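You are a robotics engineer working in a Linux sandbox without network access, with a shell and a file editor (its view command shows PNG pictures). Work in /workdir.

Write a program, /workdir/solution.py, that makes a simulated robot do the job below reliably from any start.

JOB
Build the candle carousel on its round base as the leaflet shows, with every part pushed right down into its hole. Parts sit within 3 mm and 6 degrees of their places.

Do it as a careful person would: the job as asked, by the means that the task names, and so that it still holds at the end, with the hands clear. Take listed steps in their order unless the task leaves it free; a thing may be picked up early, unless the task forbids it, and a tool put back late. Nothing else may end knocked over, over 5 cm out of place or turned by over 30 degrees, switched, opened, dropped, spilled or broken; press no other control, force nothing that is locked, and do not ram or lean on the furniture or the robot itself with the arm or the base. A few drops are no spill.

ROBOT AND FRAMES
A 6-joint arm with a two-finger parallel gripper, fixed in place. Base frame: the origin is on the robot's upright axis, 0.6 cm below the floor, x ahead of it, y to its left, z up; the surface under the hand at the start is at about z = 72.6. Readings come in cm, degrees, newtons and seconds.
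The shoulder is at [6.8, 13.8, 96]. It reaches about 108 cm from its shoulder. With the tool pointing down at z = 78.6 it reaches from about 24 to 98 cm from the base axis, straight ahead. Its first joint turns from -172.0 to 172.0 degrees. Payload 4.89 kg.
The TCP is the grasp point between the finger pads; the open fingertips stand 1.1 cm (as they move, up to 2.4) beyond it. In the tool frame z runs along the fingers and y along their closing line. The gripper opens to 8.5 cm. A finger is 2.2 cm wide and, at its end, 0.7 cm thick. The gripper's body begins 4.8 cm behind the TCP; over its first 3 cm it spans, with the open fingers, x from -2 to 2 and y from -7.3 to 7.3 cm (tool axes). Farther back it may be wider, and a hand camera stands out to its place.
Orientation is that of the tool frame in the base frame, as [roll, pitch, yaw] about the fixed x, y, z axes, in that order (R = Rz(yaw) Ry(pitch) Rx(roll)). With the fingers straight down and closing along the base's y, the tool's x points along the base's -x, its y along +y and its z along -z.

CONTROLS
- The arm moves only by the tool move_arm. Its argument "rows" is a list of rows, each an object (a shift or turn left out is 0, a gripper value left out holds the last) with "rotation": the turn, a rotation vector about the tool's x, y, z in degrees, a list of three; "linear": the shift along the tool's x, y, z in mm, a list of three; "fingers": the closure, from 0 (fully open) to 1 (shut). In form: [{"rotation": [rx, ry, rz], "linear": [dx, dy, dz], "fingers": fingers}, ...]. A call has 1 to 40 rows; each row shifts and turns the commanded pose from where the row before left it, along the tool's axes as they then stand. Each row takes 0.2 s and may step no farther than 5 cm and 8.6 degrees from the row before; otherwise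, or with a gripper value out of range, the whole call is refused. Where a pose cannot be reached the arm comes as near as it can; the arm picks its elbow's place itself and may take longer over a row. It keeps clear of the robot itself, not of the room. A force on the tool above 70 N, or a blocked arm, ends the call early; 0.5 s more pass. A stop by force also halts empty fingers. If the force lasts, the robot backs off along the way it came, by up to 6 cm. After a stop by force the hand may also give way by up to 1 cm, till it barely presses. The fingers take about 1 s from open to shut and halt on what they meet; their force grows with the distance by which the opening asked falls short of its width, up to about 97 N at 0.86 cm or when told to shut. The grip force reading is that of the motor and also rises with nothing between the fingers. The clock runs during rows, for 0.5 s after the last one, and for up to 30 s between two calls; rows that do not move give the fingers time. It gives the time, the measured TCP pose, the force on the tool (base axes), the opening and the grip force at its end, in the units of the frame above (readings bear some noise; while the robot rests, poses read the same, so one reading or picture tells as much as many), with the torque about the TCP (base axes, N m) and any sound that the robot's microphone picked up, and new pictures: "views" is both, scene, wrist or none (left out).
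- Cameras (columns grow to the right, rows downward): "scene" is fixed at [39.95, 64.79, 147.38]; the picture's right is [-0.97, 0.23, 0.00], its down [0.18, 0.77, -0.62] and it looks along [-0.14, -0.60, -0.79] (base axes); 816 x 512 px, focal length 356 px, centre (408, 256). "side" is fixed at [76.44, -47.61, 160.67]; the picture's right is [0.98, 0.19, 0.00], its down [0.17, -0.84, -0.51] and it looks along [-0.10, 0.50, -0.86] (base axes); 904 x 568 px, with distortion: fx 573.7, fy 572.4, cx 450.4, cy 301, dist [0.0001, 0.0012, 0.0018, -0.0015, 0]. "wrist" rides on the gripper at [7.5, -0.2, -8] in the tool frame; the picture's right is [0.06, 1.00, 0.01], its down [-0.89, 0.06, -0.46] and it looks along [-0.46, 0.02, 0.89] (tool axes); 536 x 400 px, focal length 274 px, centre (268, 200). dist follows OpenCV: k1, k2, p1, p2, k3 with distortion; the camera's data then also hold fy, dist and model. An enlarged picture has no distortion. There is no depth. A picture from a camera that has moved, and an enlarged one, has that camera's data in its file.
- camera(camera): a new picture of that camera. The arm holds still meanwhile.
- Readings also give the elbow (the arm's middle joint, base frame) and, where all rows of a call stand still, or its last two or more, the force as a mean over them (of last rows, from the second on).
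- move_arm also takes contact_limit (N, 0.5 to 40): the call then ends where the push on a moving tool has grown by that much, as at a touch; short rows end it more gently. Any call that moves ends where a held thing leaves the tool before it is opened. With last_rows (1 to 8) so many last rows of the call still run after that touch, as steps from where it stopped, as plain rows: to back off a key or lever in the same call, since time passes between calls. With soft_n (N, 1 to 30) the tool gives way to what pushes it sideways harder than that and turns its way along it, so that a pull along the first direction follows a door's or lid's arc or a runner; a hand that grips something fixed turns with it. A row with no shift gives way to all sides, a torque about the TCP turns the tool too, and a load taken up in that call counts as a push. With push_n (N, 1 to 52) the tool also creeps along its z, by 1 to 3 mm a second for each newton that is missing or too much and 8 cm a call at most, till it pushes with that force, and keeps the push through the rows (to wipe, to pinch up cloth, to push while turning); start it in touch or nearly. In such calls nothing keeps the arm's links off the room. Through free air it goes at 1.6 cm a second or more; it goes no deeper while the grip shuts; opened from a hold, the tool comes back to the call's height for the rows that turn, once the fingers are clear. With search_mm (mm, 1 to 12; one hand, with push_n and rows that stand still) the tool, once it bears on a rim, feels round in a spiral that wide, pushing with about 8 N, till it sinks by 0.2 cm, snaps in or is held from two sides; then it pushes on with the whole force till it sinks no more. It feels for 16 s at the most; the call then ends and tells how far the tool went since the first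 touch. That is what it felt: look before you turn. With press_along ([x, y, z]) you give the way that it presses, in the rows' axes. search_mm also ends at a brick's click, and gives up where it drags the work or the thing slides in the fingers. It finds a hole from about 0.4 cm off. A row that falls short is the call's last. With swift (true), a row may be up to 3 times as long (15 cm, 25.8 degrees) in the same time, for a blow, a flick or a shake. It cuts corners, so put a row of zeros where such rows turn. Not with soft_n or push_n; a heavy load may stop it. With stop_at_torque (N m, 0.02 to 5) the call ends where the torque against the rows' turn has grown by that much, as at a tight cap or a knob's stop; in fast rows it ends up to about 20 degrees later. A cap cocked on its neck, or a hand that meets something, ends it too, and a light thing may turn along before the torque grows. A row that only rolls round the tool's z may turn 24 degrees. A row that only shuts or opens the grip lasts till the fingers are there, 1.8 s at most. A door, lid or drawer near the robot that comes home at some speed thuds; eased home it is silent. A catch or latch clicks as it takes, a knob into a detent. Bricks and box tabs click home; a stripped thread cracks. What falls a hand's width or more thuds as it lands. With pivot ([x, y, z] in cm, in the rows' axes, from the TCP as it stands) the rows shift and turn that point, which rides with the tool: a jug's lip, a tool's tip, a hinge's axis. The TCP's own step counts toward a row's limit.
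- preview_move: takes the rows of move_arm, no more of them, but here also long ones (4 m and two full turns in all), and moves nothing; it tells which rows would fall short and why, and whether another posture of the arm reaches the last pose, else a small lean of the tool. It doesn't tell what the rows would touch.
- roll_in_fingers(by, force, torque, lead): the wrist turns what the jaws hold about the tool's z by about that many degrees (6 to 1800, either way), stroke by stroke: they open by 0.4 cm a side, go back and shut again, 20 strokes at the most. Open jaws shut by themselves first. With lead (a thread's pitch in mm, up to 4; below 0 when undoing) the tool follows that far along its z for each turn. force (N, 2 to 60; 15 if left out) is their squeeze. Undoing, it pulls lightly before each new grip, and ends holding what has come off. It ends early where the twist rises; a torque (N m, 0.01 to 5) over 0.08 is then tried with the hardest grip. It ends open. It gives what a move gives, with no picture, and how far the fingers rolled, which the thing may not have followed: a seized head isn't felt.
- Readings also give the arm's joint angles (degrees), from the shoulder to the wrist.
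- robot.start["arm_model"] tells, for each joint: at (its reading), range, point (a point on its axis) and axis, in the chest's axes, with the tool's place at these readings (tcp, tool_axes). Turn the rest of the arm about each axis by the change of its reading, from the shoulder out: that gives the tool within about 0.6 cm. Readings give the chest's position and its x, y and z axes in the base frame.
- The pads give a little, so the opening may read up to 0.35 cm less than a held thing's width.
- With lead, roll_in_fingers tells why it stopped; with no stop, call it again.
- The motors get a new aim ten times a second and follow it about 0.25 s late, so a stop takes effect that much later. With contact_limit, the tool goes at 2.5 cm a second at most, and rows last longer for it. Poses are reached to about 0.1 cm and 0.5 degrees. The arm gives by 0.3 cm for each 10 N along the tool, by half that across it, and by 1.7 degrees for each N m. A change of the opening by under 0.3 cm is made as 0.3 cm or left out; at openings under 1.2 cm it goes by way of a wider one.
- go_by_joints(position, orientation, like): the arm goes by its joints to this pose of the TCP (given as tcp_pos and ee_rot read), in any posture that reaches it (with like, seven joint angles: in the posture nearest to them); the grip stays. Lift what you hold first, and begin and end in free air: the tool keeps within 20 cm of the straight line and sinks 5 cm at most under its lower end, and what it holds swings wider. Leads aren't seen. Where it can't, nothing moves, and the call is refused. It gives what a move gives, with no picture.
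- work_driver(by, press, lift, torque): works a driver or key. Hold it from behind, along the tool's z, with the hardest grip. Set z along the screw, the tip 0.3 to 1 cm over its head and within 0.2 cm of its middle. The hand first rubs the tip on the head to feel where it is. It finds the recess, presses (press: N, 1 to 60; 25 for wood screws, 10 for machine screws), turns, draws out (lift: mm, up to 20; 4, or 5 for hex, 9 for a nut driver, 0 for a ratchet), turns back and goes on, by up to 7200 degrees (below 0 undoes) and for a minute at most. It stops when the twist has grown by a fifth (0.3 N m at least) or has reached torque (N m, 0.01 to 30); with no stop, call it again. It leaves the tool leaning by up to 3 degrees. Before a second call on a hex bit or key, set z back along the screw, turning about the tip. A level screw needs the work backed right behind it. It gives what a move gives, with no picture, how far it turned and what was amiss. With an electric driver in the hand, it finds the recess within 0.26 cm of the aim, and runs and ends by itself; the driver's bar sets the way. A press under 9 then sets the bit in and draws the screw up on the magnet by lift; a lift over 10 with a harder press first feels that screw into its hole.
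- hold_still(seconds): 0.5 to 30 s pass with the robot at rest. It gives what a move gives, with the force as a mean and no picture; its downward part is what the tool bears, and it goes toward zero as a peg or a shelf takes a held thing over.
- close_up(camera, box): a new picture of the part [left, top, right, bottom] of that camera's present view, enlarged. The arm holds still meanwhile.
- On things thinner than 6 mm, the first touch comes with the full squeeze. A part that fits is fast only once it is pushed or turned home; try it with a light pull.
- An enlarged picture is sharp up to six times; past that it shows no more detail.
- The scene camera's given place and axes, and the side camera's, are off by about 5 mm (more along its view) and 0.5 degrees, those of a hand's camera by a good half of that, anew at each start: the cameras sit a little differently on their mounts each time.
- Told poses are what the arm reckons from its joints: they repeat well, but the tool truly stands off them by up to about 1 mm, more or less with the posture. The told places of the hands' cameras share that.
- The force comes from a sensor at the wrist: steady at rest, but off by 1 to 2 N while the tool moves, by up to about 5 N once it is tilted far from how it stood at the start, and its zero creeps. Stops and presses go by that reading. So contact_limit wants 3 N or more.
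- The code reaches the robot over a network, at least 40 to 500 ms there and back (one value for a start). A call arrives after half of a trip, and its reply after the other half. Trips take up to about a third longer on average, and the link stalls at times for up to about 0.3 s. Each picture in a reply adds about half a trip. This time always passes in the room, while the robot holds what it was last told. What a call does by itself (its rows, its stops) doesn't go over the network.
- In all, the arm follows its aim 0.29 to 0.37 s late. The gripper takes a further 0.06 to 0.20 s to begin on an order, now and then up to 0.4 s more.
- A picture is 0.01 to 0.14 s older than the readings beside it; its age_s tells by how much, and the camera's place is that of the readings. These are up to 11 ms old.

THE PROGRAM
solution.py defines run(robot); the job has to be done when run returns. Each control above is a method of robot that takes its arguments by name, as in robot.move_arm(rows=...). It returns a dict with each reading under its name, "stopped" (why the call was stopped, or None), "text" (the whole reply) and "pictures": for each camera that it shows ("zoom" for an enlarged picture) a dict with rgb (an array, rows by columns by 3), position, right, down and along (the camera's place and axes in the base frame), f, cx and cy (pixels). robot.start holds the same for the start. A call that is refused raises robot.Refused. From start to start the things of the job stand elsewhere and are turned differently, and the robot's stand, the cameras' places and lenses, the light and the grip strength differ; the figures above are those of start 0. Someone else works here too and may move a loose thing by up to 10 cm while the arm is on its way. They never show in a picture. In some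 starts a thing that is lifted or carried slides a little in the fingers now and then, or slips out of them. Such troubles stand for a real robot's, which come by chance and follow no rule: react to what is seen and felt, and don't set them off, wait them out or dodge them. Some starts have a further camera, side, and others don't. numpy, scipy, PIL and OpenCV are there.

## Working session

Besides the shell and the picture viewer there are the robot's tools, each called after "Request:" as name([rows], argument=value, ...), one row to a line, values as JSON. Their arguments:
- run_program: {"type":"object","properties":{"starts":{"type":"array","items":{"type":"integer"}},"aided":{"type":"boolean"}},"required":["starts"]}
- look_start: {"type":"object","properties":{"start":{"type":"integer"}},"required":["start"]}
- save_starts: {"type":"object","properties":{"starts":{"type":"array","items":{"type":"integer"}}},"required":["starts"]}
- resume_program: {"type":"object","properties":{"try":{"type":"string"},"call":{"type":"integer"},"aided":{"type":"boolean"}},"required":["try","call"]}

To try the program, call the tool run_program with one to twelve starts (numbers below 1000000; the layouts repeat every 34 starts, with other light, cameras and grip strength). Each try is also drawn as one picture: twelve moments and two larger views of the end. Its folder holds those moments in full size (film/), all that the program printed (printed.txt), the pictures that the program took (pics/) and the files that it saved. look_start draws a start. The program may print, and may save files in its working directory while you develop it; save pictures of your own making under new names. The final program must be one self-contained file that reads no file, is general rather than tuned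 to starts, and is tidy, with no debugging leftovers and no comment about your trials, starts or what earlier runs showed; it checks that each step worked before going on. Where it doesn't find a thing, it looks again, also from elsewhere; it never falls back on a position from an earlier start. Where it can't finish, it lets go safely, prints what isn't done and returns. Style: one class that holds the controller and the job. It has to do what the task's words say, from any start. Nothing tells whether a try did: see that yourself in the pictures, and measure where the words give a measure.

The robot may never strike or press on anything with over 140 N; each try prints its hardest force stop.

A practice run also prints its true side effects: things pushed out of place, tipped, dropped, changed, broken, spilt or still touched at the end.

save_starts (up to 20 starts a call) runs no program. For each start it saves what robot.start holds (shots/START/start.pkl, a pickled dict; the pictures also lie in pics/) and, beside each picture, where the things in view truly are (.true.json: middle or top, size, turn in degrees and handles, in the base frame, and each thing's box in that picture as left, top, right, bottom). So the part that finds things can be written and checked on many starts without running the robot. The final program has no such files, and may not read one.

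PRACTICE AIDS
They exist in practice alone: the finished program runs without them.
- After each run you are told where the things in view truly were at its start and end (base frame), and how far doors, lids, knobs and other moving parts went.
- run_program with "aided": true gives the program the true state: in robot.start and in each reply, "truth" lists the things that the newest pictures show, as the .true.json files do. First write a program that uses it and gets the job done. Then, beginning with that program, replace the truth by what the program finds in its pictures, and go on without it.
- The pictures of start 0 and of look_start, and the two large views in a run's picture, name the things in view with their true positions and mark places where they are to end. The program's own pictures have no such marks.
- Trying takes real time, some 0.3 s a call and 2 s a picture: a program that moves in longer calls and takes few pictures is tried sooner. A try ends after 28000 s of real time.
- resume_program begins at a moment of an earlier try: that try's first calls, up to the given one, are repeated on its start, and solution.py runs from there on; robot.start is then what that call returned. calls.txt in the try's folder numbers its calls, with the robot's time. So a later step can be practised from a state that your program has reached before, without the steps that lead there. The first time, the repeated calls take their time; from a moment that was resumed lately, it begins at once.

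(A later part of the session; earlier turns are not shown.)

```bash
cd /workdir && cat src/m_controller.py src/c_arm.py
```

```text
# ---------------------------------------------------------------- the controller and the job

STILL = {"linear": [0, 0, 0]}
SURFACE, SQUEEZE = 73.0, 1.3
ON_TABLE = (3, 3, 3, 0, 0, 6)


class CarouselBuilder:
    """Builds the carousel. A step that doesn't work out raises RuntimeError; the builder then looks round afresh."""

    def __init__(self, robot):
        self.robot = robot
        self.fixed, self.parts, self.held, self.palette = [], [], None, None
        self.note(robot.start)
        self.mount, self.scale, self.failures, self.chance = np.eye(4), 1.0, 0, np.random.default_rng(0)
        self.camera = view_of(robot.camera(camera="wrist")["pictures"]["wrist"])
        self.lens = inv(self.tool) @ self.camera.eye

    # ------------------------------------------------------------ moving

    def note(self, reply):
        """Takes the readings from a reply, and tells why the call was stopped, if it was."""
        self.tool = pose(Rotation.from_euler("xyz", reply["ee_rot"], degrees=True).as_matrix(), reply["tcp_pos"])
        self.gap, self.force = reply["finger_gap"], np.array(reply.get("mean force", reply["ft_force"]), float)
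        if self.held:
            self.held.pose = self.tool @ self.held.grip
        return reply.get("stopped")

    def send(self, rows, **options):
        for first in range(0, len(rows), 40):
            stopped = self.note(self.robot.move_arm(rows=rows[first:first + 40], **options))
            if stopped:
                return stopped
        return None

    def slide(self, tool, step=1.5, **options):
        """Goes straight to a tool pose."""
        return self.send(rows_along(self.tool, straight_line(self.tool, tool, step)), **options)

    def fingers(self, gap):
        self.send([{"fingers": float(np.clip(1 - gap / FULL_GAP, 0, 1))}])

    def others(self, *left_out):
        return [thing for thing in self.fixed + self.parts if all(thing is not one for one in (*left_out, self.held))]

    def load(self):
        return put(self.held.grip, self.held.shape.skin) if self.held else None

    def reachable(self, poses):
        """Whether the robot itself finds the way through these tool poses within its reach."""
        poses = poses[np.unique(np.linspace(0, len(poses) - 1, 38).round().astype(int))]
        return "short" not in self.robot.preview_move(rows=rows_along(self.tool, poses))["text"]

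    def travel(self, tool):
        """Goes to a tool pose by a clear way, and tells whether there was one."""
        step = 3.0 if self.held else 4.5
        for _, stops in zip(range(3), routes(self.others(), self.tool, tool, self.gap, self.load())):
            legs = [joint_line(a, b, step, 7.5) for a, b in zip(stops, stops[1:])]
            if not self.reachable(np.concatenate(legs)):
                continue
            starts = [self.tool] + [leg[-1] for leg in legs]
            stopped = self.send([row for start, leg in zip(starts, legs) for row in rows_along(start, leg) + [STILL] * 2])
            if stopped or np.linalg.norm(self.tool[:3, 3] - tool[:3, 3]) > 1.0:
                raise RuntimeError(f"the arm didn't arrive ({stopped})")
            return True
        return False

    # ------------------------------------------------------------ looking

    def picture(self, points=None):
        """A picture of the hand camera, enlarged so that it just holds the points."""
        if points is None:
            shot = self.robot.camera(camera="wrist")["pictures"]["wrist"]
        else:
            self.camera.eye, size = self.tool @ self.lens @ self.mount, self.camera.size
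            pixels = np.clip(project(self.camera, points)[0], 0, size)
            extent = size * np.clip(1.1 * (np.ptp(pixels, axis=0) / size).max() + 0.04, 0.2, 1)
            corner = np.clip((pixels.min(0) + pixels.max(0) - extent) / 2, 0, size - extent)
            shot = self.robot.close_up(camera="wrist", box=np.r_[corner, corner + extent].tolist())["pictures"]["zoom"]
        view = view_of(shot, self.mount, self.tool, self.gap)
        if self.palette is not None:
            view.colours = colours_in(view, self.palette)
        return view

    def look(self, target, radius, side, distance, heading=None, subjects=()):
        """A picture of what lies round the target, from as near to that side and distance as the arm gets."""
        sides = put(swing(Z, side), unit(np.vstack([Z, ring(0.2, 6, 0, 1), ring(0.45, 8, 0, 1), ring(0.8, 8, 20, 1)])))
        sides = sides[sides[:, 2] > 0.15]
        marks = np.vstack([put(thing.pose, thing.shape.skin[:30]) for thing in subjects] + [target + 3 * Z]) + 0.2 * Z
        hidden = np.array([1 - in_sight(self.others(*subjects), marks, target + way * distance).mean() for way in sides])
        which, far, roll = np.array(list(product(range(len(sides)), (0.85, 1, 1.25, 1.6), range(0, 360, 24)))).T
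        ways, ray = sides[which.astype(int)], unit(self.lens[:3, :3] @ [0, -0.25, 1])
        tools = shift(target + ways * distance * far[:, None]) @ swing(ray, -ways) @ turn(ray, roll) @ shift(-self.lens[:3, 3])
        joints = joints_for(tools)
        cost = (angle(ways, side) / 12 + 4 * np.abs(np.log(far)) + 6 * hidden[which.astype(int)]
                + np.abs(joints - joints_for(self.tool)).max(1) / 100 + angle(tools[:, :3, 2], -Z) / 60)
        if heading is not None:
            cost += angle(tools[:, :3, 0], heading) / 20
        order = np.flatnonzero(joint_room(joints) > 3)
        order = order[np.argsort(cost[order])][:500]
        for tool in tools[order][clearance(self.others(), tools[order], self.gap, self.load(), 2.5) > 2.4][:30:3]:
            if self.travel(tool):
                return self.picture(target + ring(radius, 4) @ (self.tool @ self.lens)[:3, :3].T)
        raise RuntimeError("the camera can't be brought to a place to look from")

    def on_tray(self, point):
        return put(self.tray.pose, np.asarray(point, float) * self.scale)

    def side(self, azimuth, lean):
        """The direction that leans by so many degrees from the upright, toward that azimuth of the tray."""
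        return (self.tray.pose @ turn(Z, azimuth) @ turn(Y, lean))[:3, 2]

    def set_tray(self, at):
        self.tray = thing_at("tray", at, self.scale)
        self.fixed[:2] = self.tray, thing_at("room", at, self.scale)

    def find_tray(self):
        """Finds the tray from the fixed cameras and from high above it, and gives the pictures of it."""
        views = [view_of(shot) for name, shot in self.robot.start["pictures"].items() if name != "wrist"]
        self.slide(shift(max(SURFACE + 40 - self.tool[2, 3], 0) * Z) @ self.tool, 4.0)
        self.fingers(3.0)
        home = self.tool
        for aside in (0, -15, 15, -30):
            self.slide(about(SHOULDER, turn(Z, aside)) @ home, 4.0)
            views.append(self.picture())
            score, at = match_tray(views, SURFACE)
            if score < 0.2:
                continue
            self.set_tray(at)
            self.fixed[2:] = [thing_at("unseen", at)] + [thing_at("leaflet", at @ shift([19, y, 0]), 1.1) for y in (-12, 12)]
            close = [self.look(self.on_tray([-3, y, 0]), 26, self.side(180, 12), 46) for y in (-8, 8)]
            fit(self.tray, close, [], 3.5, ON_TABLE)
            if fit(self.tray, close, [], 1.5, ON_TABLE, calibrate=True).support > 0.4:
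                self.set_tray(self.tray.pose)
                return close
        raise RuntimeError("the tray isn't to be found")

    def look_round(self):
        """Pictures that show every spot on and round the tray from several sides."""
        stations = [(-12, -24, 200), (-10, -26, 300), (12, -24, 220), (14, -22, 110), (-12, -16, 60), (-14, 0, 330),
                    (-12, 2, 170), (14, -2, 240), (14, 4, 100), (14, 28, 290), (14, 28, 170), (10, 28, 60),
                    (-12, 28, 330), (-12, 26, 110), (-10, 30, 230)]
        return ([self.look(self.on_tray([8, -27, 7]), 15, self.side(azimuth, 40), 36) for azimuth in (235, 275, 315)]
                + [self.look(self.on_tray([x, y, 0]), 18, self.side(azimuth, 27), 40) for x, y, azimuth in stations])

    def calibrate(self, views):
        """Fits the hand camera's mount, and the tray's place and size, to the views and to some of the bare base."""
        views = views + [self.look(self.on_tray(BASE_TOP * Z), 10.5, self.side(azimuth, 25), 34, self.side(heading, 90))
                         for azimuth, heading in [(90, 70), (180, 180), (270, 270), (0, 340)]]
        for reach in (1.5, 0.4, 0.2):
            result = fit(self.tray, views, [], reach, ON_TABLE, calibrate=True)
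            self.mount, self.scale = self.mount @ result.mount, self.scale * result.growth
            self.set_tray(self.tray.pose)
            for view in views:
                view.eye = view.eye @ result.mount
        if result.support < 0.45:
            raise RuntimeError("the tray doesn't look as it should")
        return views


# ---------------------------------------------------------------- the arm

FULL_GAP = 8.52
SHOULDER, UPPER_ARM, FOREARM, SIDESTEP, WRIST, HAND = np.array([6.0, 0.0, 96.0]), 42.5, 39.2, 13.4, 10.0, 24.2
JOINT_LOW, JOINT_HIGH = np.array([-110, -60, 14, -55, 25, -168]), np.array([110, 105, 150, 262, 155, 168])


def joints_for(tool):
    """The joint angles that put the tool at a pose, with the elbow up."""
    x, z = tool[..., :3, 0], tool[..., :3, 2]
    wrist = tool[..., :3, 3] - HAND * z - SHOULDER
    first = np.arctan2(wrist[..., 1], wrist[..., 0]) - np.arcsin(
        SIDESTEP / np.maximum(np.hypot(wrist[..., 0], wrist[..., 1]), SIDESTEP))
    ahead = np.stack([np.cos(first), np.sin(first), 0 * first], -1)
    left = np.cross(Z, ahead)
    link = unit(np.cross(z, left))
    knee = wrist - WRIST * link
    out, up = np.sum(knee * ahead, -1), knee[..., 2]
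    third = np.arccos(np.clip((out ** 2 + up ** 2 - UPPER_ARM ** 2 - FOREARM ** 2) / (2 * UPPER_ARM * FOREARM), -1, 1))
    second = np.arctan2(out, up) - np.arctan2(FOREARM * np.sin(third), UPPER_ARM + FOREARM * np.cos(third))
    fourth = second + third + np.pi / 2 - np.arctan2(np.sum(link * ahead, -1), link[..., 2])
    fourth = (fourth + 1.35) % (2 * np.pi) - 1.35
    fifth = np.arccos(np.clip(np.sum(z * left, -1), -1, 1))
    sixth = np.arctan2(np.sum(np.cross(x, link) * z, -1), -np.sum(link * x, -1))
    return np.degrees(np.stack([first, second, third, fourth, fifth, sixth], -1))


def joint_room(joints):
    """Degrees to the nearest joint limit."""
    return np.minimum(joints - JOINT_LOW, JOINT_HIGH - joints).min(-1)


def arm_at(joints):
    """The tool's pose at those joint angles, and points along the arm's links."""
    first, second, third, fourth, fifth, sixth = np.moveaxis(np.radians(joints), -1, 0)[..., None]
    ahead, left = np.cos(first) * X + np.sin(first) * Y, np.cos(first) * Y - np.sin(first) * X
    leaning = lambda by: np.sin(by) * ahead + np.cos(by) * Z
    elbow = SHOULDER + UPPER_ARM * leaning(second)
    knee = elbow + FOREARM * leaning(second + third)
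    link = leaning(second + third + np.pi / 2 - fourth)
    wrist = knee + SIDESTEP * left + WRIST * link
    z = np.cos(fifth) * left + np.sin(fifth) * np.cross(left, link)
    x = -np.cos(sixth) * link - np.sin(sixth) * np.cross(z, link)
    points = [elbow + (knee - elbow) * share for share in (0.2, 0.4, 0.6, 0.8, 1)]
    points += [knee + 7 * left, wrist - 12 * link, wrist - 6 * link, wrist - 2 * z, wrist + 4 * z]
    return pose(np.stack([x, np.cross(z, x), z], -1), wrist + HAND * z), np.stack(points, -2)


def fingertip(gap):
    """How far the fingertips stand beyond the TCP."""
    return np.sqrt(5.7 ** 2 - (gap / 2 - 0.55) ** 2) - 3.3


def ball_grid(xs, first, last, count, radius):
    """Balls (x, y, z, radius) at each x, along a line between two points (y, z)."""
    return [(x, y, z, radius) for x in xs for y, z in np.linspace(first, last, count)]


@lru_cache(None)
def finger_balls(gap):
    """Balls that fill the fingers at that opening, in the tool's frame."""
    half, tip = gap / 2, fingertip(gap)
    joint = (np.interp(gap, [0, 2.5, 8.5], [5.7, 6.1, 6.45]), np.interp(gap, [0, 2.5, 8.5], [-6.5, -7.2, -9]))
    balls = np.array(
        ball_grid(np.linspace(-0.8, 0.8, 4), (half + 0.33, tip - 0.3), (half + 0.33, tip - 3.5), 8, 0.33)
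        + ball_grid(np.linspace(-0.98, 0.98, 5), (half + 0.12, tip - 0.12), (half + 0.53, tip - 0.12), 2, 0.12)
        + ball_grid((-0.98, 0.98), (half + 0.12, tip - 0.55), (half + 0.12, tip - 3.7), 8, 0.12)
        + ball_grid((-0.3, 0.3), (half + 0.8, tip - 1.2), (half + 0.8, tip - 4.0), 4, 0.55)
        + ball_grid((-1.3, 0, 1.3), (half + 0.75, tip - 4.6), (1.3, -8), 5, 0.7)
        + ball_grid((-1.1, 0, 1.1), (half + 2.35, tip - 5.1), joint, 5, 0.8))
    return np.vstack([balls, balls * [1, -1, 1, 1]])


@lru_cache(None)
def hand_balls(gap):
    """Balls that fill the whole hand with its camera."""
    return np.vstack([finger_balls(gap), ball_grid((-0.6, 0.6), (-1.2, -6.6), (1.2, -6.6), 2, 1.8),
                      ball_grid((0,), (-4.2, -9), (4.2, -9), 5, 2.3), ball_grid((0,), (0, -12), (0, -18), 4, 4.3),
                      ball_grid((-3.9,), (-1.3, -9.5), (1.3, -9.5), 2, 1.9),
                      ball_grid((-3.9,), (-1.3, -11.5), (1.3, -11.5), 2, 1.9),
                      [(8.1, 0, -9.9, 2.2), (5.4, 0, -11.5, 2.0), (7.5, 0, -12.3, 1.8), (2.2, 0, -9.3, 1.8)]])


def clearance(things, tools, gap, load=None, limit=2.0):
    """How far the hand, the arm and the load's points (tool frame) stay from the things, at each tool pose.

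    Whatever lies farther from the fingertips counts as somewhat larger than it is.
    """
    balls = hand_balls(round(gap, 1))
    points, radii = balls[:, :3], balls[:, 3] + np.interp(balls[:, 2], [-12, -1.5], [0.6, 0])
    if load is not None:
        points, radii = np.vstack([points, load]), np.r_[radii, np.zeros(len(load))]
    links = arm_at(joints_for(tools))[1]
    points, radii = np.concatenate([put(tools, points), links], -2), np.r_[radii, np.full(links.shape[-2], 6.5)]
    return (distance_to(things, points, radii + limit) - radii).min(-1)


def joint_line(start, end, step, degrees):
    """Tool poses along a straight line between two sets of joint angles, no farther apart than that."""
    shares = np.linspace(0, 1, 41)
    poses = arm_at(start + (end - start) * shares[:, None])[0]
    hops = inv(poses[:-1]) @ poses[1:]
    run = np.r_[0, np.cumsum(np.maximum(np.linalg.norm(hops[:, :3, 3], axis=1) / step,
                                        np.degrees(np.linalg.norm(rotvec(hops), axis=1)) / degrees) + 1e-9)]
    shares = np.interp(np.linspace(0, run[-1], int(run[-1]) + 2)[1:], run, shares)
    return arm_at(start + (end - start) * shares[:, None])[0]


def straight_line(start, end, step, degrees=4.0):
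    way, twist = end[:3, 3] - start[:3, 3], rotvec(inv(start) @ end)
    count = int(max(np.linalg.norm(way) / step, np.degrees(np.linalg.norm(twist)) / degrees)) + 1
    shares = np.arange(1, count + 1)[:, None] / count
    return shift(way * shares) @ start @ pose(spin(twist * shares))


def routes(things, start, end, gap, load):
    """Clear ways between two tool poses as lists of joint angles, low and short ones first."""
    ends = np.stack([start, end])
    first, last = joints_for(ends)
    free = clearance(things, ends, gap, load)
    chance, lowest = np.random.default_rng(0), ends[:, 2, 3].min()

    def raised(tool, level, aside=0.0):
        moved = shift(max(level - tool[2, 3], 0) * Z + aside * chance.normal(size=3) * [1, 1, 0.3]) @ tool
        joints = joints_for(moved) + aside * chance.normal(size=6) * [0, 0, 0, 1, 1, 2]
        return np.clip(joints, JOINT_LOW + [0, 0, 10, 0, 0, 0], JOINT_HIGH)

    def clear(a, b):
        poses = joint_line(a, b, 1.2, 4)
        gone = np.linalg.norm(poses[:, None, :3, 3] - ends[:, :3, 3], axis=2)
        return np.all(clearance(things, poses, gap, load) >= np.minimum((free + 0.12 * gone).min(1), 1.8) - 0.3)

    options = [[]] + [[raised(tool, lowest + rise) for tool in ends] for rise in range(4, 44, 4)]
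    options += [[raised(tool, lowest + rise, 7.0) for tool in ends] for rise in np.tile(np.linspace(5, 40, 30), 3)]
    for vias in options:
        stops = [first, *vias, last]
        if all(clear(a, b) for a, b in zip(stops, stops[1:])):
            yield stops


def rows_along(start, poses):
    """The rows of move_arm that lead from a tool pose through those that follow."""
    hops = inv(np.concatenate([start[None], poses[:-1]])) @ poses
    return [{"linear": (10 * hop[:3, 3]).tolist(), "rotation": np.degrees(rotvec(hop)).tolist()} for hop in hops]
```

```bash
cd /workdir && cat src/d_vision.py src/e_finding.py
```

```text
# ---------------------------------------------------------------- pictures

def view_of(picture, mount=np.eye(4), tool=None, gap=None):
    """A picture with its camera; the mount corrects the told place of the hand camera."""
    u, _, v = np.linalg.svd(np.stack([picture[axis] for axis in ("right", "down", "along")], 1))
    image = cv2.GaussianBlur(np.asarray(picture["rgb"], np.float32), (0, 0), 0.8)
    grain = np.median(np.linalg.norm(image[::4, 2:] - image[::4, :-2], axis=2))
    return Record(image=image, grain=grain, eye=pose(u @ v, picture["position"]) @ mount, f=picture["f"],
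                  centre=np.array([picture["cx"], picture["cy"]]) - 0.5, size=np.array(image.shape[1::-1]),
                  tool=tool, gap=gap, colours=None)


def project(view, points):
    """Pixels and depths."""
    own = (points - view.eye[:3, 3]) @ view.eye[:3, :3]
    return own[..., :2] / np.maximum(own[..., 2:], 0.01) * view.f + view.centre, own[..., 2]


def framed(view, pixels, border=3):
    return np.all((pixels >= border) & (pixels < view.size - 1 - border), -1)


def pick(image, pixels):
    """The image's values at those pixels."""
    flat = np.clip(pixels.reshape(-1, 2), -9, 9999).astype(np.float32)
    grid = np.resize(flat, (-(-len(flat) // 1024), 1024, 2))
    values = cv2.remap(image, grid, None, cv2.INTER_LINEAR, borderMode=cv2.BORDER_REPLICATE)
    return values.reshape(-1, *image.shape[2:])[:len(flat)].reshape(pixels.shape[:-1] + image.shape[2:])


def past_fingers(view, points):
    """Which of the points the hand leaves in view."""
    if view.tool is None:
        return np.ones(len(points), bool)
    balls = finger_balls(round(view.gap, 1))
    centres, ways = put(view.tool, balls[:, :3]) - view.eye[:3, 3], points - view.eye[:3, 3]
    along = unit(ways) @ centres.T
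    missed = (centres ** 2).sum(1) - along ** 2 > balls[:, 3] ** 2
    return np.all(missed | (along > np.linalg.norm(ways, axis=1)[:, None]) | (along < 0), 1)


def visible_edges(view, thing, others, most=260):
    """The indices of a thing's edge samples that show in the view, and which of them lie on an outline."""
    form = thing.shape
    ways = unit(put(inv(thing.pose), view.eye[:3, 3]) - form.points)
    first, second = (np.einsum("ij,ij->i", ways, normals) for normals in (form.first, form.second))
    outline = (first * second < 0) & ((form.sort == RIDGE) | (form.sort == ROUND))
    crease = (np.minimum(first, second) > 0.12) & (form.sort <= RIDGE)
    across = np.sqrt(np.maximum(1 - np.einsum("ij,ij->i", ways, form.along) ** 2, 0))
    chosen = np.flatnonzero((outline | crease | (form.sort == RIM) & (first > 0.12)) & (across > 0.2))
    chosen = chosen[framed(view, project(view, put(thing.pose, form.points[chosen]))[0])]
    if len(chosen):
        run = np.cumsum((form.length * across)[chosen])
        chosen = chosen[np.unique(np.searchsorted(run, np.arange(0, run[-1], max(run[-1] / most, 0.08))))]
        chosen = chosen[past_fingers(view, put(thing.pose, form.points[chosen]))]
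        outward = unit(form.first[chosen] + form.second[chosen] * (form.sort[chosen, None] != RIM))
        chosen = chosen[in_sight([thing, *others], put(thing.pose, form.points[chosen] + 0.05 * outward),
                                 view.eye[:3, 3])]
    return chosen, outline[chosen]


def edge_matches(view, thing, chosen, outline, reach):
    """For each edge sample, the picture's edges across it: where they lie and how likely they are its own."""
    form = thing.shape
    pixels, depth = project(view, put(thing.pose, form.points[chosen]))
    along, outward = (project(view, put(thing.pose, form.points[chosen] + 0.01 * step[chosen]))[0] - pixels
                      for step in (form.along, form.first + form.second))
    along = unit(along)
    normal = along[:, ::-1] * [1, -1]
    normal *= np.where(np.sum(normal * outward, 1) < 0, -1, 1)[:, None]
    zoom = view.f / np.median(depth)
    half = int(np.clip(reach * zoom, 3, 45)) + 2
    steps = np.arange(-half, half + 1.0)
    lines = pixels[:, None] + normal[:, None] * steps[:, None]
    strips = pick(view.image, lines + along[:, None] * np.array([-1.5, 0, 1.5])[:, None, None, None])
    profile = strips.mean(0)
    slope = np.linalg.norm(profile[:, 2:] - profile[:, :-2], axis=2)
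    askew = np.linalg.norm(strips[2] - strips[0], axis=2)[:, 2:-2] / 1.5
    before, here, after = slope[:, :-2], slope[:, 1:-1], slope[:, 2:]
    faint = (2.5 * view.grain) ** 2 + (0.02 * profile[:, 2:-2].mean(2) + 0.3) ** 2
    weight = ((here >= before) & (here > after)) * here ** 2 / (here ** 2 + 2 * askew ** 2 + faint)
    offset = steps[2:-2] + np.clip(0.5 * (before - after) / np.minimum(before - 2 * here + after, -1e-9), -1, 1)
    if view.colours is not None:
        for colour in set(form.colour[chosen][outline]) & set(view.colours):
            rows = outline & (form.colour[chosen] == colour)
            own = pick(view.colours[colour], lines[rows]) / 255
            weight[rows] *= 0.35 + 0.45 * own[:, :-4] + 0.2 * own[:, :-4] * (1 - own[:, 4:])
    return Record(view=view, points=form.points[chosen], normal=normal, zoom=zoom, weight=weight, outline=outline,
                  found=offset + np.sum(pixels * normal, 1)[:, None])


def fit(thing, views, others, reach=0.5, slack=(3, 3, 3, 40, 40, 40), axes=np.eye(3), centre=None, calibrate=False):
    """Moves a thing till its edges lie on those in the views, and gives its support there.

    The slack says how far it may be off, along and about the given axes (cm, degrees). With calibrate, its size and
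    the camera's mount are fitted too, and the result tells their changes.
    """
    start, centre = thing.pose, put(thing.pose, thing.shape.middle) if centre is None else centre
    spread = np.r_[slack[:3], np.radians(slack[3:]), np.array([0.03, 0.4, 0.4, 0.4, 0.01, 0.01, 0.01]) * calibrate]
    state = np.zeros(13)
    moved = lambda: shift(axes @ state[:3]) @ about(centre, pose(spin(axes @ state[3:6]))) @ start
    mount = lambda: pose(spin(state[10:]), state[7:10])
    trial, sighted = Record(shape=thing.shape, pose=start), None
    for reach in [*np.geomspace(reach, 0.1, max(int(np.log2(reach / 0.1) + 1.5), 1)), 0.1]:
        trial = Record(shape=resized(thing.shape, 1 + state[6]) if calibrate else thing.shape, pose=moved())
        looks = [Record(**{**vars(view), "eye": view.eye @ mount()}) for view in views]
        if sighted is None or apart(trial.shape, trial.pose, sighted) > 0.25:
            samples, sighted = [visible_edges(look, trial, others) for look in looks], trial.pose
        matches = [(view, edge_matches(look, trial, *sample, reach))
                   for view, look, sample in zip(views, looks, samples) if len(sample[0]) > 5]
        for blur in reach * np.array([0.5, 0.45, 0.4, 0.35, 0.3, 0.25]):
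            normal, pull, supports = np.eye(13), -state / np.maximum(spread, 1e-9), []
            at, seat = moved(), mount()
            for view, m in matches:
                eye = view.eye @ seat
                points = put(at, m.points * (1 + state[6]) * thing.shape.scale / trial.shape.scale)
                own = (points - eye[:3, 3]) @ eye[:3, :3]
                flat = own[:, :2] / own[:, 2:]
                misses = m.found - np.sum((flat * view.f + view.centre) * m.normal, 1)[:, None]
                width = max(blur * m.zoom, 0.8)
                votes = m.weight * np.exp(-0.5 * (misses / width) ** 2)
                total = votes.sum(1) + 1e-9
                trust = total / (total + 0.25) * np.where(m.outline, 1, 0.6) / (6 * width ** 2)
                seen = np.c_[m.normal, -np.sum(m.normal * flat, 1)] * view.f / own[:, 2:]
                world = seen @ eye[:3, :3].T
                slopes = np.c_[world @ axes, np.cross(points - centre - axes @ state[:3], world) @ axes,
                               np.sum(world * (points - at[:3, 3]), 1), -seen, np.cross(seen, own)] * spread
                normal += slopes.T @ (slopes * trust[:, None])
                pull += slopes.T @ (trust * (votes * misses).sum(1) / total)
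                near = m.weight * np.exp(-0.5 * (misses / max(0.05 * m.zoom, 1.0)) ** 2)
                supports.append(np.c_[near.max(1), np.where(m.outline, 1, 0.4)])
            state += np.linalg.solve(normal, pull) * spread
    thing.pose = moved()
    supports = np.vstack(supports + [[0, 8]])
    return Record(support=np.average(supports[:, 0], weights=supports[:, 1]), samples=len(supports) - 1,
                  growth=1 + state[6], mount=mount())


# ---------------------------------------------------------------- finding things

def finger_mask(view):
    """Where the hand hides the view."""
    mask = np.zeros(view.size[::-1], np.uint8)
    if view.tool is not None:
        balls = finger_balls(round(view.gap, 1))
        pixels, depth = project(view, put(view.tool, balls[:, :3]))
        for pixel, radius in zip(pixels.astype(int), (1.5 * balls[:, 3] + 0.1) * view.f / depth):
            cv2.circle(mask, pixel.tolist(), int(radius), 1, -1)
        mask[max(int(project(view, put(view.tool, -3.5 * Z))[0][1]), 0):] = 1
    return mask


def match_tray(views, height):
    """The tray's rough pose from the pattern of its cool and warm colours, and how well that fits."""
    grid = np.stack(np.meshgrid(np.arange(-20, 151), np.arange(-100, 101), [height], indexing="ij"), -1)[:, :, 0]
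    total, count = np.zeros((2, *grid.shape[:2]), np.float32)
    for view in views:
        pixels, depth = project(view, grid)
        smooth = np.log(cv2.GaussianBlur(view.image, (0, 0), 1.5) + 8)
        seen = (framed(view, pixels) & (depth > 5) & (pick(finger_mask(view), pixels) == 0)).astype(np.float32)
        cool = pick(smooth[..., 2] - smooth[..., 0], pixels) * seen
        cool -= cv2.GaussianBlur(cool, (0, 0), 7) / (cv2.GaussianBlur(seen, (0, 0), 7) + 1e-6)
        total += np.clip(cool, -0.2, 0.2) * seen
        count += seen
    plan = total / np.maximum(count, 1)
    cells = np.stack(np.meshgrid(np.arange(-46, 47), np.arange(-46, 47), [0.0], indexing="ij"), -1)[:, :, 0]
    fixtures, best = [thing_at("tray", np.eye(4))], (-1, None)
    for yaw in range(0, 360, 3):
        own = put(turn(Z, -yaw), cells)
        outside = distance_to(fixtures, own - 0.4 * Z, 5.0)
        blue = (outside < 0) & (distance_to(fixtures, own + 0.5 * Z, 1.0) > 0)
        pattern = blue - cv2.GaussianBlur(blue.astype(np.float32), (0, 0), 7)
        pattern = (np.clip(pattern, -0.3, 0.3) * (outside < 4)).astype(np.float32)
        scores = cv2.matchTemplate(plan, pattern, cv2.TM_CCORR) / np.abs(pattern).sum() / 0.2
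        i, j = np.unravel_index(scores.argmax(), scores.shape)
        if scores[i, j] > best[0]:
            best = scores[i, j], shift(grid[i + 46, j + 46]) @ turn(Z, yaw)
    return best


def palette_of(views, tray):
    """How the bare table, the racks and the base look in this light (logarithms of red, green and blue)."""
    line = np.linspace(-1, 1, 25)[:, None]
    spots = {"table": np.vstack([line * 30 * Y + [19, 0, TABLE], line * 15 * X + [0, 40, TABLE]]),
             "wood": line * 15 * X + [-2, 22.75, 2.2], "brown": ring(5, 24, 0, BASE_TOP)}
    palette = {}
    for name, points in spots.items():
        pixels = [project(view, put(tray.pose, points * tray.shape.scale))[0] for view in views]
        palette[name] = np.median(np.log(np.vstack([pick(view.image, own)[framed(view, own)]
                                                    for view, own in zip(views, pixels)]) + 4), 0)
    return Record(**palette)


def colours_in(view, palette):
    """For each colour of the parts, how surely each pixel shows it (0 to 255)."""
    def over(value, level, soft):
        return np.clip(0.5 + (value - level) / (2 * soft), 0, 1)

    r, g, b = np.moveaxis(np.log(view.image + 4) - palette.table, 2, 0)
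    wood, brown, light = palette.wood - palette.table, palette.brown - palette.table, (r + g + b) / 3
    red = over(r - g, 0.52, 0.12)
    warm = over(r - b + light / 4, (wood[0] - wood[2] + wood.mean() / 4) / 2, 0.08) * (1 - red)
    plain = over(r - b, -0.27, 0.06) * (1 - over(r - b, 0.17, 0.08))
    maps = {"red": red, "green": over(g - r, 0.2, 0.08) * over(g - b, -0.05, 0.08),
            "wood": np.maximum(warm * over(light, brown.mean() - 0.1, 0.25), 0.85 * plain * over(light, 0.5, 0.12)),
            "brown": over(r - g, (brown[0] - brown[1]) * 0.45, 0.05) * (1 - red) * (1 - over(light, wood.mean() - 0.15, 0.2)),
            "white": plain * over(light, 0.35, 0.15)}
    return {COLOURS.index(name): (255 * value).astype(np.uint8) for name, value in maps.items()}


def covered(view, things):
    """Where the things' solids show in the view: a mask for each colour."""
    masks = {}
    for thing in things:
        for s in thing.shape.solids:
            if s.colour not in ("dark", "blue"):
                pixels, depth = project(view, put(thing.pose, s.skin * thing.shape.scale))
                if (depth > 3).sum() > 2:
                    hull = cv2.convexHull(pixels[depth > 3].round().astype(np.int32))
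                    mask = masks.setdefault("print" if thing.kind == "leaflet" else s.colour, np.zeros(view.size[::-1], np.uint8))
                    cv2.fillConvexPoly(mask, hull, 1)
                    cv2.polylines(mask, [hull], True, 1, int(0.3 * view.f / max(np.median(depth), 10)) + 3)
    return masks


def evidence_for(colours, views, known, tray):
    """A function that tells, from -1 to 1, whether points show a colour that the known things don't account for."""
    alike = {"wood": ("wood", "brown", "brass", "red", "white"), "brown": ("wood", "brown", "brass", "red"),
             "white": ("white", "wood"), "red": ("red", "brass"), "green": ("green",)}
    maps = []
    for view in views:
        masks, free = covered(view, known), 1 - finger_mask(view)
        pixels, depth = project(view, put(tray.pose, TABLE_TOP))
        table = cv2.fillConvexPoly(0 * free, cv2.convexHull(pixels[depth > 2].astype(np.int32)), 1) if any(depth > 2) else 0 * free
        own = {}
        for name in colours:
            value = view.colours[COLOURS.index(name)] / np.float32(127.5) - 1
            for other, mask in masks.items():
                value = np.where(mask, 0 if other in ("print", *alike[name]) else np.maximum(value, value / 2), value)
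            own[name] = (value if name in ("red", "green") else np.where(table, value, np.minimum(value, 0))) * free
        maps.append(own)

    def evidence(name, points):
        flat = points.reshape(-1, 3).astype(np.float32)
        total, count = np.zeros((2, len(flat)), np.float32)
        for view, own in zip(views, maps):
            x, y, z = view.eye[:3, :3].T.astype(np.float32) @ (flat - view.eye[:3, 3].astype(np.float32)).T
            z = np.maximum(z, 0.01) / float(view.f)
            u, v = x / z + float(view.centre[0] + 0.5), y / z + float(view.centre[1] + 0.5)
            inside = np.flatnonzero((u >= 0) & (u < view.size[0]) & (v >= 0) & (v < view.size[1]))
            value = own[name][v[inside].astype(int), u[inside].astype(int)]
            total[inside] += value
            count[inside] += np.maximum(np.abs(value), 0.25)
        return (total / (count + min(len(views) / 8, 1.0))).reshape(points.shape[:-1])
    return evidence


@lru_cache(None)
def probes(kind):
    """Points of a part with their colours and weights: a few deep inside, and pairs on both sides of its surface."""
    solids = [s for s in model(kind).solids if s.colour in (model(kind).solids[0].colour, "red")][:2]
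    sizes = np.array([np.linalg.norm(s.high - s.low) for s in solids])
    core, shell = [], []
    for s, share in zip(solids, sizes / sizes.sum()):
        points = s.skin[:round(50 * share)]
        edges = s.edges[np.linalg.norm(s.edges[:, :3] - points[:, None], axis=2).argmin(1)]
        inward = s.skin.mean(0) - points
        outward = unit(unit(edges[:, 6:9] + edges[:, 9:12]) - 0.5 * unit(inward))
        core.append((s.colour, (points + 0.3 * inward)[:round(10 * share)], share))
        shell += [(s.colour, points - 0.2 * outward, share), (s.colour, points + 0.6 * outward, -0.4 * share)]
    return core, shell


@lru_cache(None)
def turns_of(kind, upright):
    """The ways in which a part may be turned."""
    if kind == "vane":
        pitches, rolls = ([4], [0]) if upright else (range(-36, 37, 12), range(0, 360, 20))
        yaw, pitch, roll = np.array(list(product(range(0, 360, 10), pitches, rolls))).T
        return turn(Z, yaw) @ turn(Y, pitch) @ turn(X, roll)
    heights = np.linspace(1, -1, 400)[:1 if upright else 100 if kind == "cross" else 400]
    leans = turn(Z, np.arange(len(heights)) * 137.5) @ turn(Y, np.degrees(np.arccos(heights)))
    return (leans[:, None] @ turn(Z, np.arange(0, 90 if kind == "cross" else 1, 9))).reshape(-1, 4, 4)


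def colour_score(evidence, points, poses, scale):
    return sum(weight * evidence(name, put(poses, own * scale)).mean(-1) for name, own, weight in points)


def climb(score, poses, centre, reach, degrees, axes=np.eye(3), free=np.ones(6)):
    """Improves each pose by random steps that grow shorter."""
    chance = np.random.default_rng(0)
    for share in np.geomspace(1, 0.15, 9):
        steps = chance.normal(size=(len(poses), 24, 6)) * share * free * np.repeat([reach, np.radians(degrees)], 3)
        steps[:, 0] = 0
        trials = (shift(steps[..., :3] @ axes.T) @ about(put(poses, centre)[:, None], pose(spin(steps[..., 3:] @ axes.T)))
                  @ poses[:, None])
        scores = score(trials)
        poses = trials[np.arange(len(poses)), scores.argmax(1)]
    order = np.argsort(-scores.max(1))
    return poses[order], scores.max(1)[order]


def distinct(kind, poses, count, least):
    """The first so many poses that differ from those before them."""
    form = model(kind)
    marks = put(poses, {"vane": form.skin[:6], "cross": [0 * Z, 8 * Z]}.get(kind, [0 * Z, 2 * form.middle[2] * Z]))
    left, chosen = np.arange(len(poses)), []
    while len(left) and len(chosen) < count:
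        chosen.append(left[0])
        left = left[np.linalg.norm(marks[left] - marks[left[0]], axis=2).max(1) > least]
    return chosen


def match_holes(thing, views, others):
    """Turns the turntable or the hub about its axis till its holes lie on the dark spots in the views."""
    holes = {"turntable": TREE_HOLES, "hub": SLOTS[:, :3, 3]}.get(thing.kind)
    if holes is None:
        return
    poses = thing.pose @ turn(Z, np.arange(-180, 180, 6) / len(holes))
    spots = put(poses, (holes[:, None] + ring(0.25, 4, 45)).reshape(-1, 3) * thing.shape.scale).reshape(-1, 3)
    dark = np.zeros(len(spots))
    for view in views:
        pixels = project(view, spots)[0]
        seen = framed(view, pixels) & past_fingers(view, spots)
        seen &= in_sight([thing, *others], spots + 0.1 * thing.pose[:3, 2], view.eye[:3, 3])
        if seen.mean() > 0.15:
            light = np.log(pick(view.image, pixels[seen]).mean(1) + 4)
            dark[seen] += np.clip(np.percentile(light, 70) - light, 0, 0.7)
    thing.pose = poses[ndimage.gaussian_filter1d(dark.reshape(len(poses), -1).sum(1), 1.5, mode="wrap").argmax()]


def showing(views, thing):
    return [view for view in views if framed(view, project(view, put(thing.pose, thing.shape.skin[:20]))[0]).mean() > 0.3]


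def find_parts(kind, count, upright, views, known, spots):
    """Up to so many parts of a kind about those spots, besides the known things, of which the tray is the first."""
    (core, shell), turns, tray, found = probes(kind), turns_of(kind, upright), known[0], []
    scale, free = tray.shape.scale, np.array([1, 1, 1, not upright, not upright, 1])
    anchor, evidence, misses = model(kind).solids[0].skin.mean(0) * scale, None, 0

    def score(poses):
        foot = put(inv(tray.pose) @ poses, model(kind).skin[:16] * scale)[..., 2].min(-1)
        return colour_score(evidence, shell, poses, scale) - np.interp(foot, [-4, TABLE, 0.2, 2, 9], [1, 0.06, 0, 0.1, 0.3])

    while len(found) < count and misses < (2 if upright else 3):
        if evidence is None:
            evidence = evidence_for({name for name, *_ in core}, views, known + found, tray)
            values = evidence(core[0][0], spots)
            spots, values = spots[values > 0.1], values[values > 0.1]
        if len(spots) < 3:
            break
        seeds = np.argsort(-values)[:6000]
        if len(seeds) * len(turns) > 200000:
            crowd = (np.linalg.norm(spots[seeds[:1500], None] - spots[seeds[:1500]], axis=2) < 1.6) @ values[seeds[:1500]] ** 3
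            away = np.linalg.norm(spots - spots[seeds[crowd.argmax()]], axis=1) * (not upright)
            seeds = np.argsort(away / model(kind).radius - values)[:200000 // len(turns)]
        poses = (shift(spots[seeds])[:, None] @ (turns @ shift(-anchor))).reshape(-1, 4, 4)
        poses = poses[np.argsort(-colour_score(evidence, core, poses, scale))[:3000]]
        poses = poses[np.argsort(-score(poses))]
        poses, scores = climb(score, poses[distinct(kind, poses, 20, 1.0 + upright)], anchor, 0.35, 7, free=free)
        trials = []
        for index in distinct(kind, poses, 6, 0.7):
            if scores[index] > max(scores[0] - 0.2, 0.05):
                trials += [thing_at(kind, poses[index] @ flip, scale) for flip in twins(kind, scale)[:2 - upright]]
        for trial in trials:
            trial.support = fit(trial, showing(views, trial)[-10:], known + found, 0.7).support
            trial.merit = trial.support + 0.4 * score(trial.pose) - 0.02 * (trial.pose[2, 2] < -0.9)
        part = max(trials, key=lambda trial: trial.merit, default=None)
        DBG and print(kind, upright, scores[0].round(2), put(inv(tray.pose) @ poses[0], anchor).round(1), np.round([t.support for t in trials], 2), part and np.round([score(part.pose), angle(part.pose[:3, 2], Z)], 2))
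        if part and part.support > 0.35 and part.merit > 0.44 and (not upright or angle(part.pose[:3, 2], Z) < 6):
            found, evidence = found + [part], None
        else:
            others = np.linalg.norm(spots - put(poses[0], anchor), axis=1) > 3.5
            spots, values, misses = spots[others], values[others], misses + 1
    return found


def twins(kind, scale):
    """Turns after which a part looks nearly as before."""
    flips = {"vane": about(0.6 * scale * Z, turn(X, 180)), "pillar": about(8 * scale * Z, turn(X, 180)),
             "candle": about(3.85 * scale * Z, turn(X, 180)), "hub": about(1.32 * scale * Z, turn(X, 180))}
    return [np.eye(4), flips[kind]] if kind in flips else [np.eye(4)]


def find_leaflet(views, tray):
    """The leaflet, from where its lower and side edges stand out against the dark table."""
    x, y, yaw = np.array(list(product(np.arange(16, 32, 0.8), range(-16, 17), np.arange(-14, 15, 2.0)))).T
    poses = tray.pose @ shift(np.c_[x, y, 0 * x + TABLE]) @ turn(Z, yaw)
    border = [(0, y, 0) for y in np.linspace(-19, 19, 9)] + [(0, y, z) for y in (-21, 21) for z in (2, 5, 8)]
    inward = np.array([Z] * 9 + [Y] * 3 + [-Y] * 3) * 0.9
    evidence = evidence_for({"white"}, views, [tray], tray)
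    inner, outer = (evidence("white", put(poses @ LEAFLET_LEAN, border + step)) for step in (inward, -inward))
    leaflet = thing_at("leaflet", poses[(inner - outer).mean(1).argmax()])
    blank = [Record(**{**vars(view), "image": cv2.morphologyEx(view.image, cv2.MORPH_CLOSE, np.ones((11, 11))),
                       "grain": 4.0}) for view in views]
    leaflet.merit = fit(leaflet, blank, [], 1.5, (2, 2, 0, 0, 0, 4)).support
    return leaflet
```

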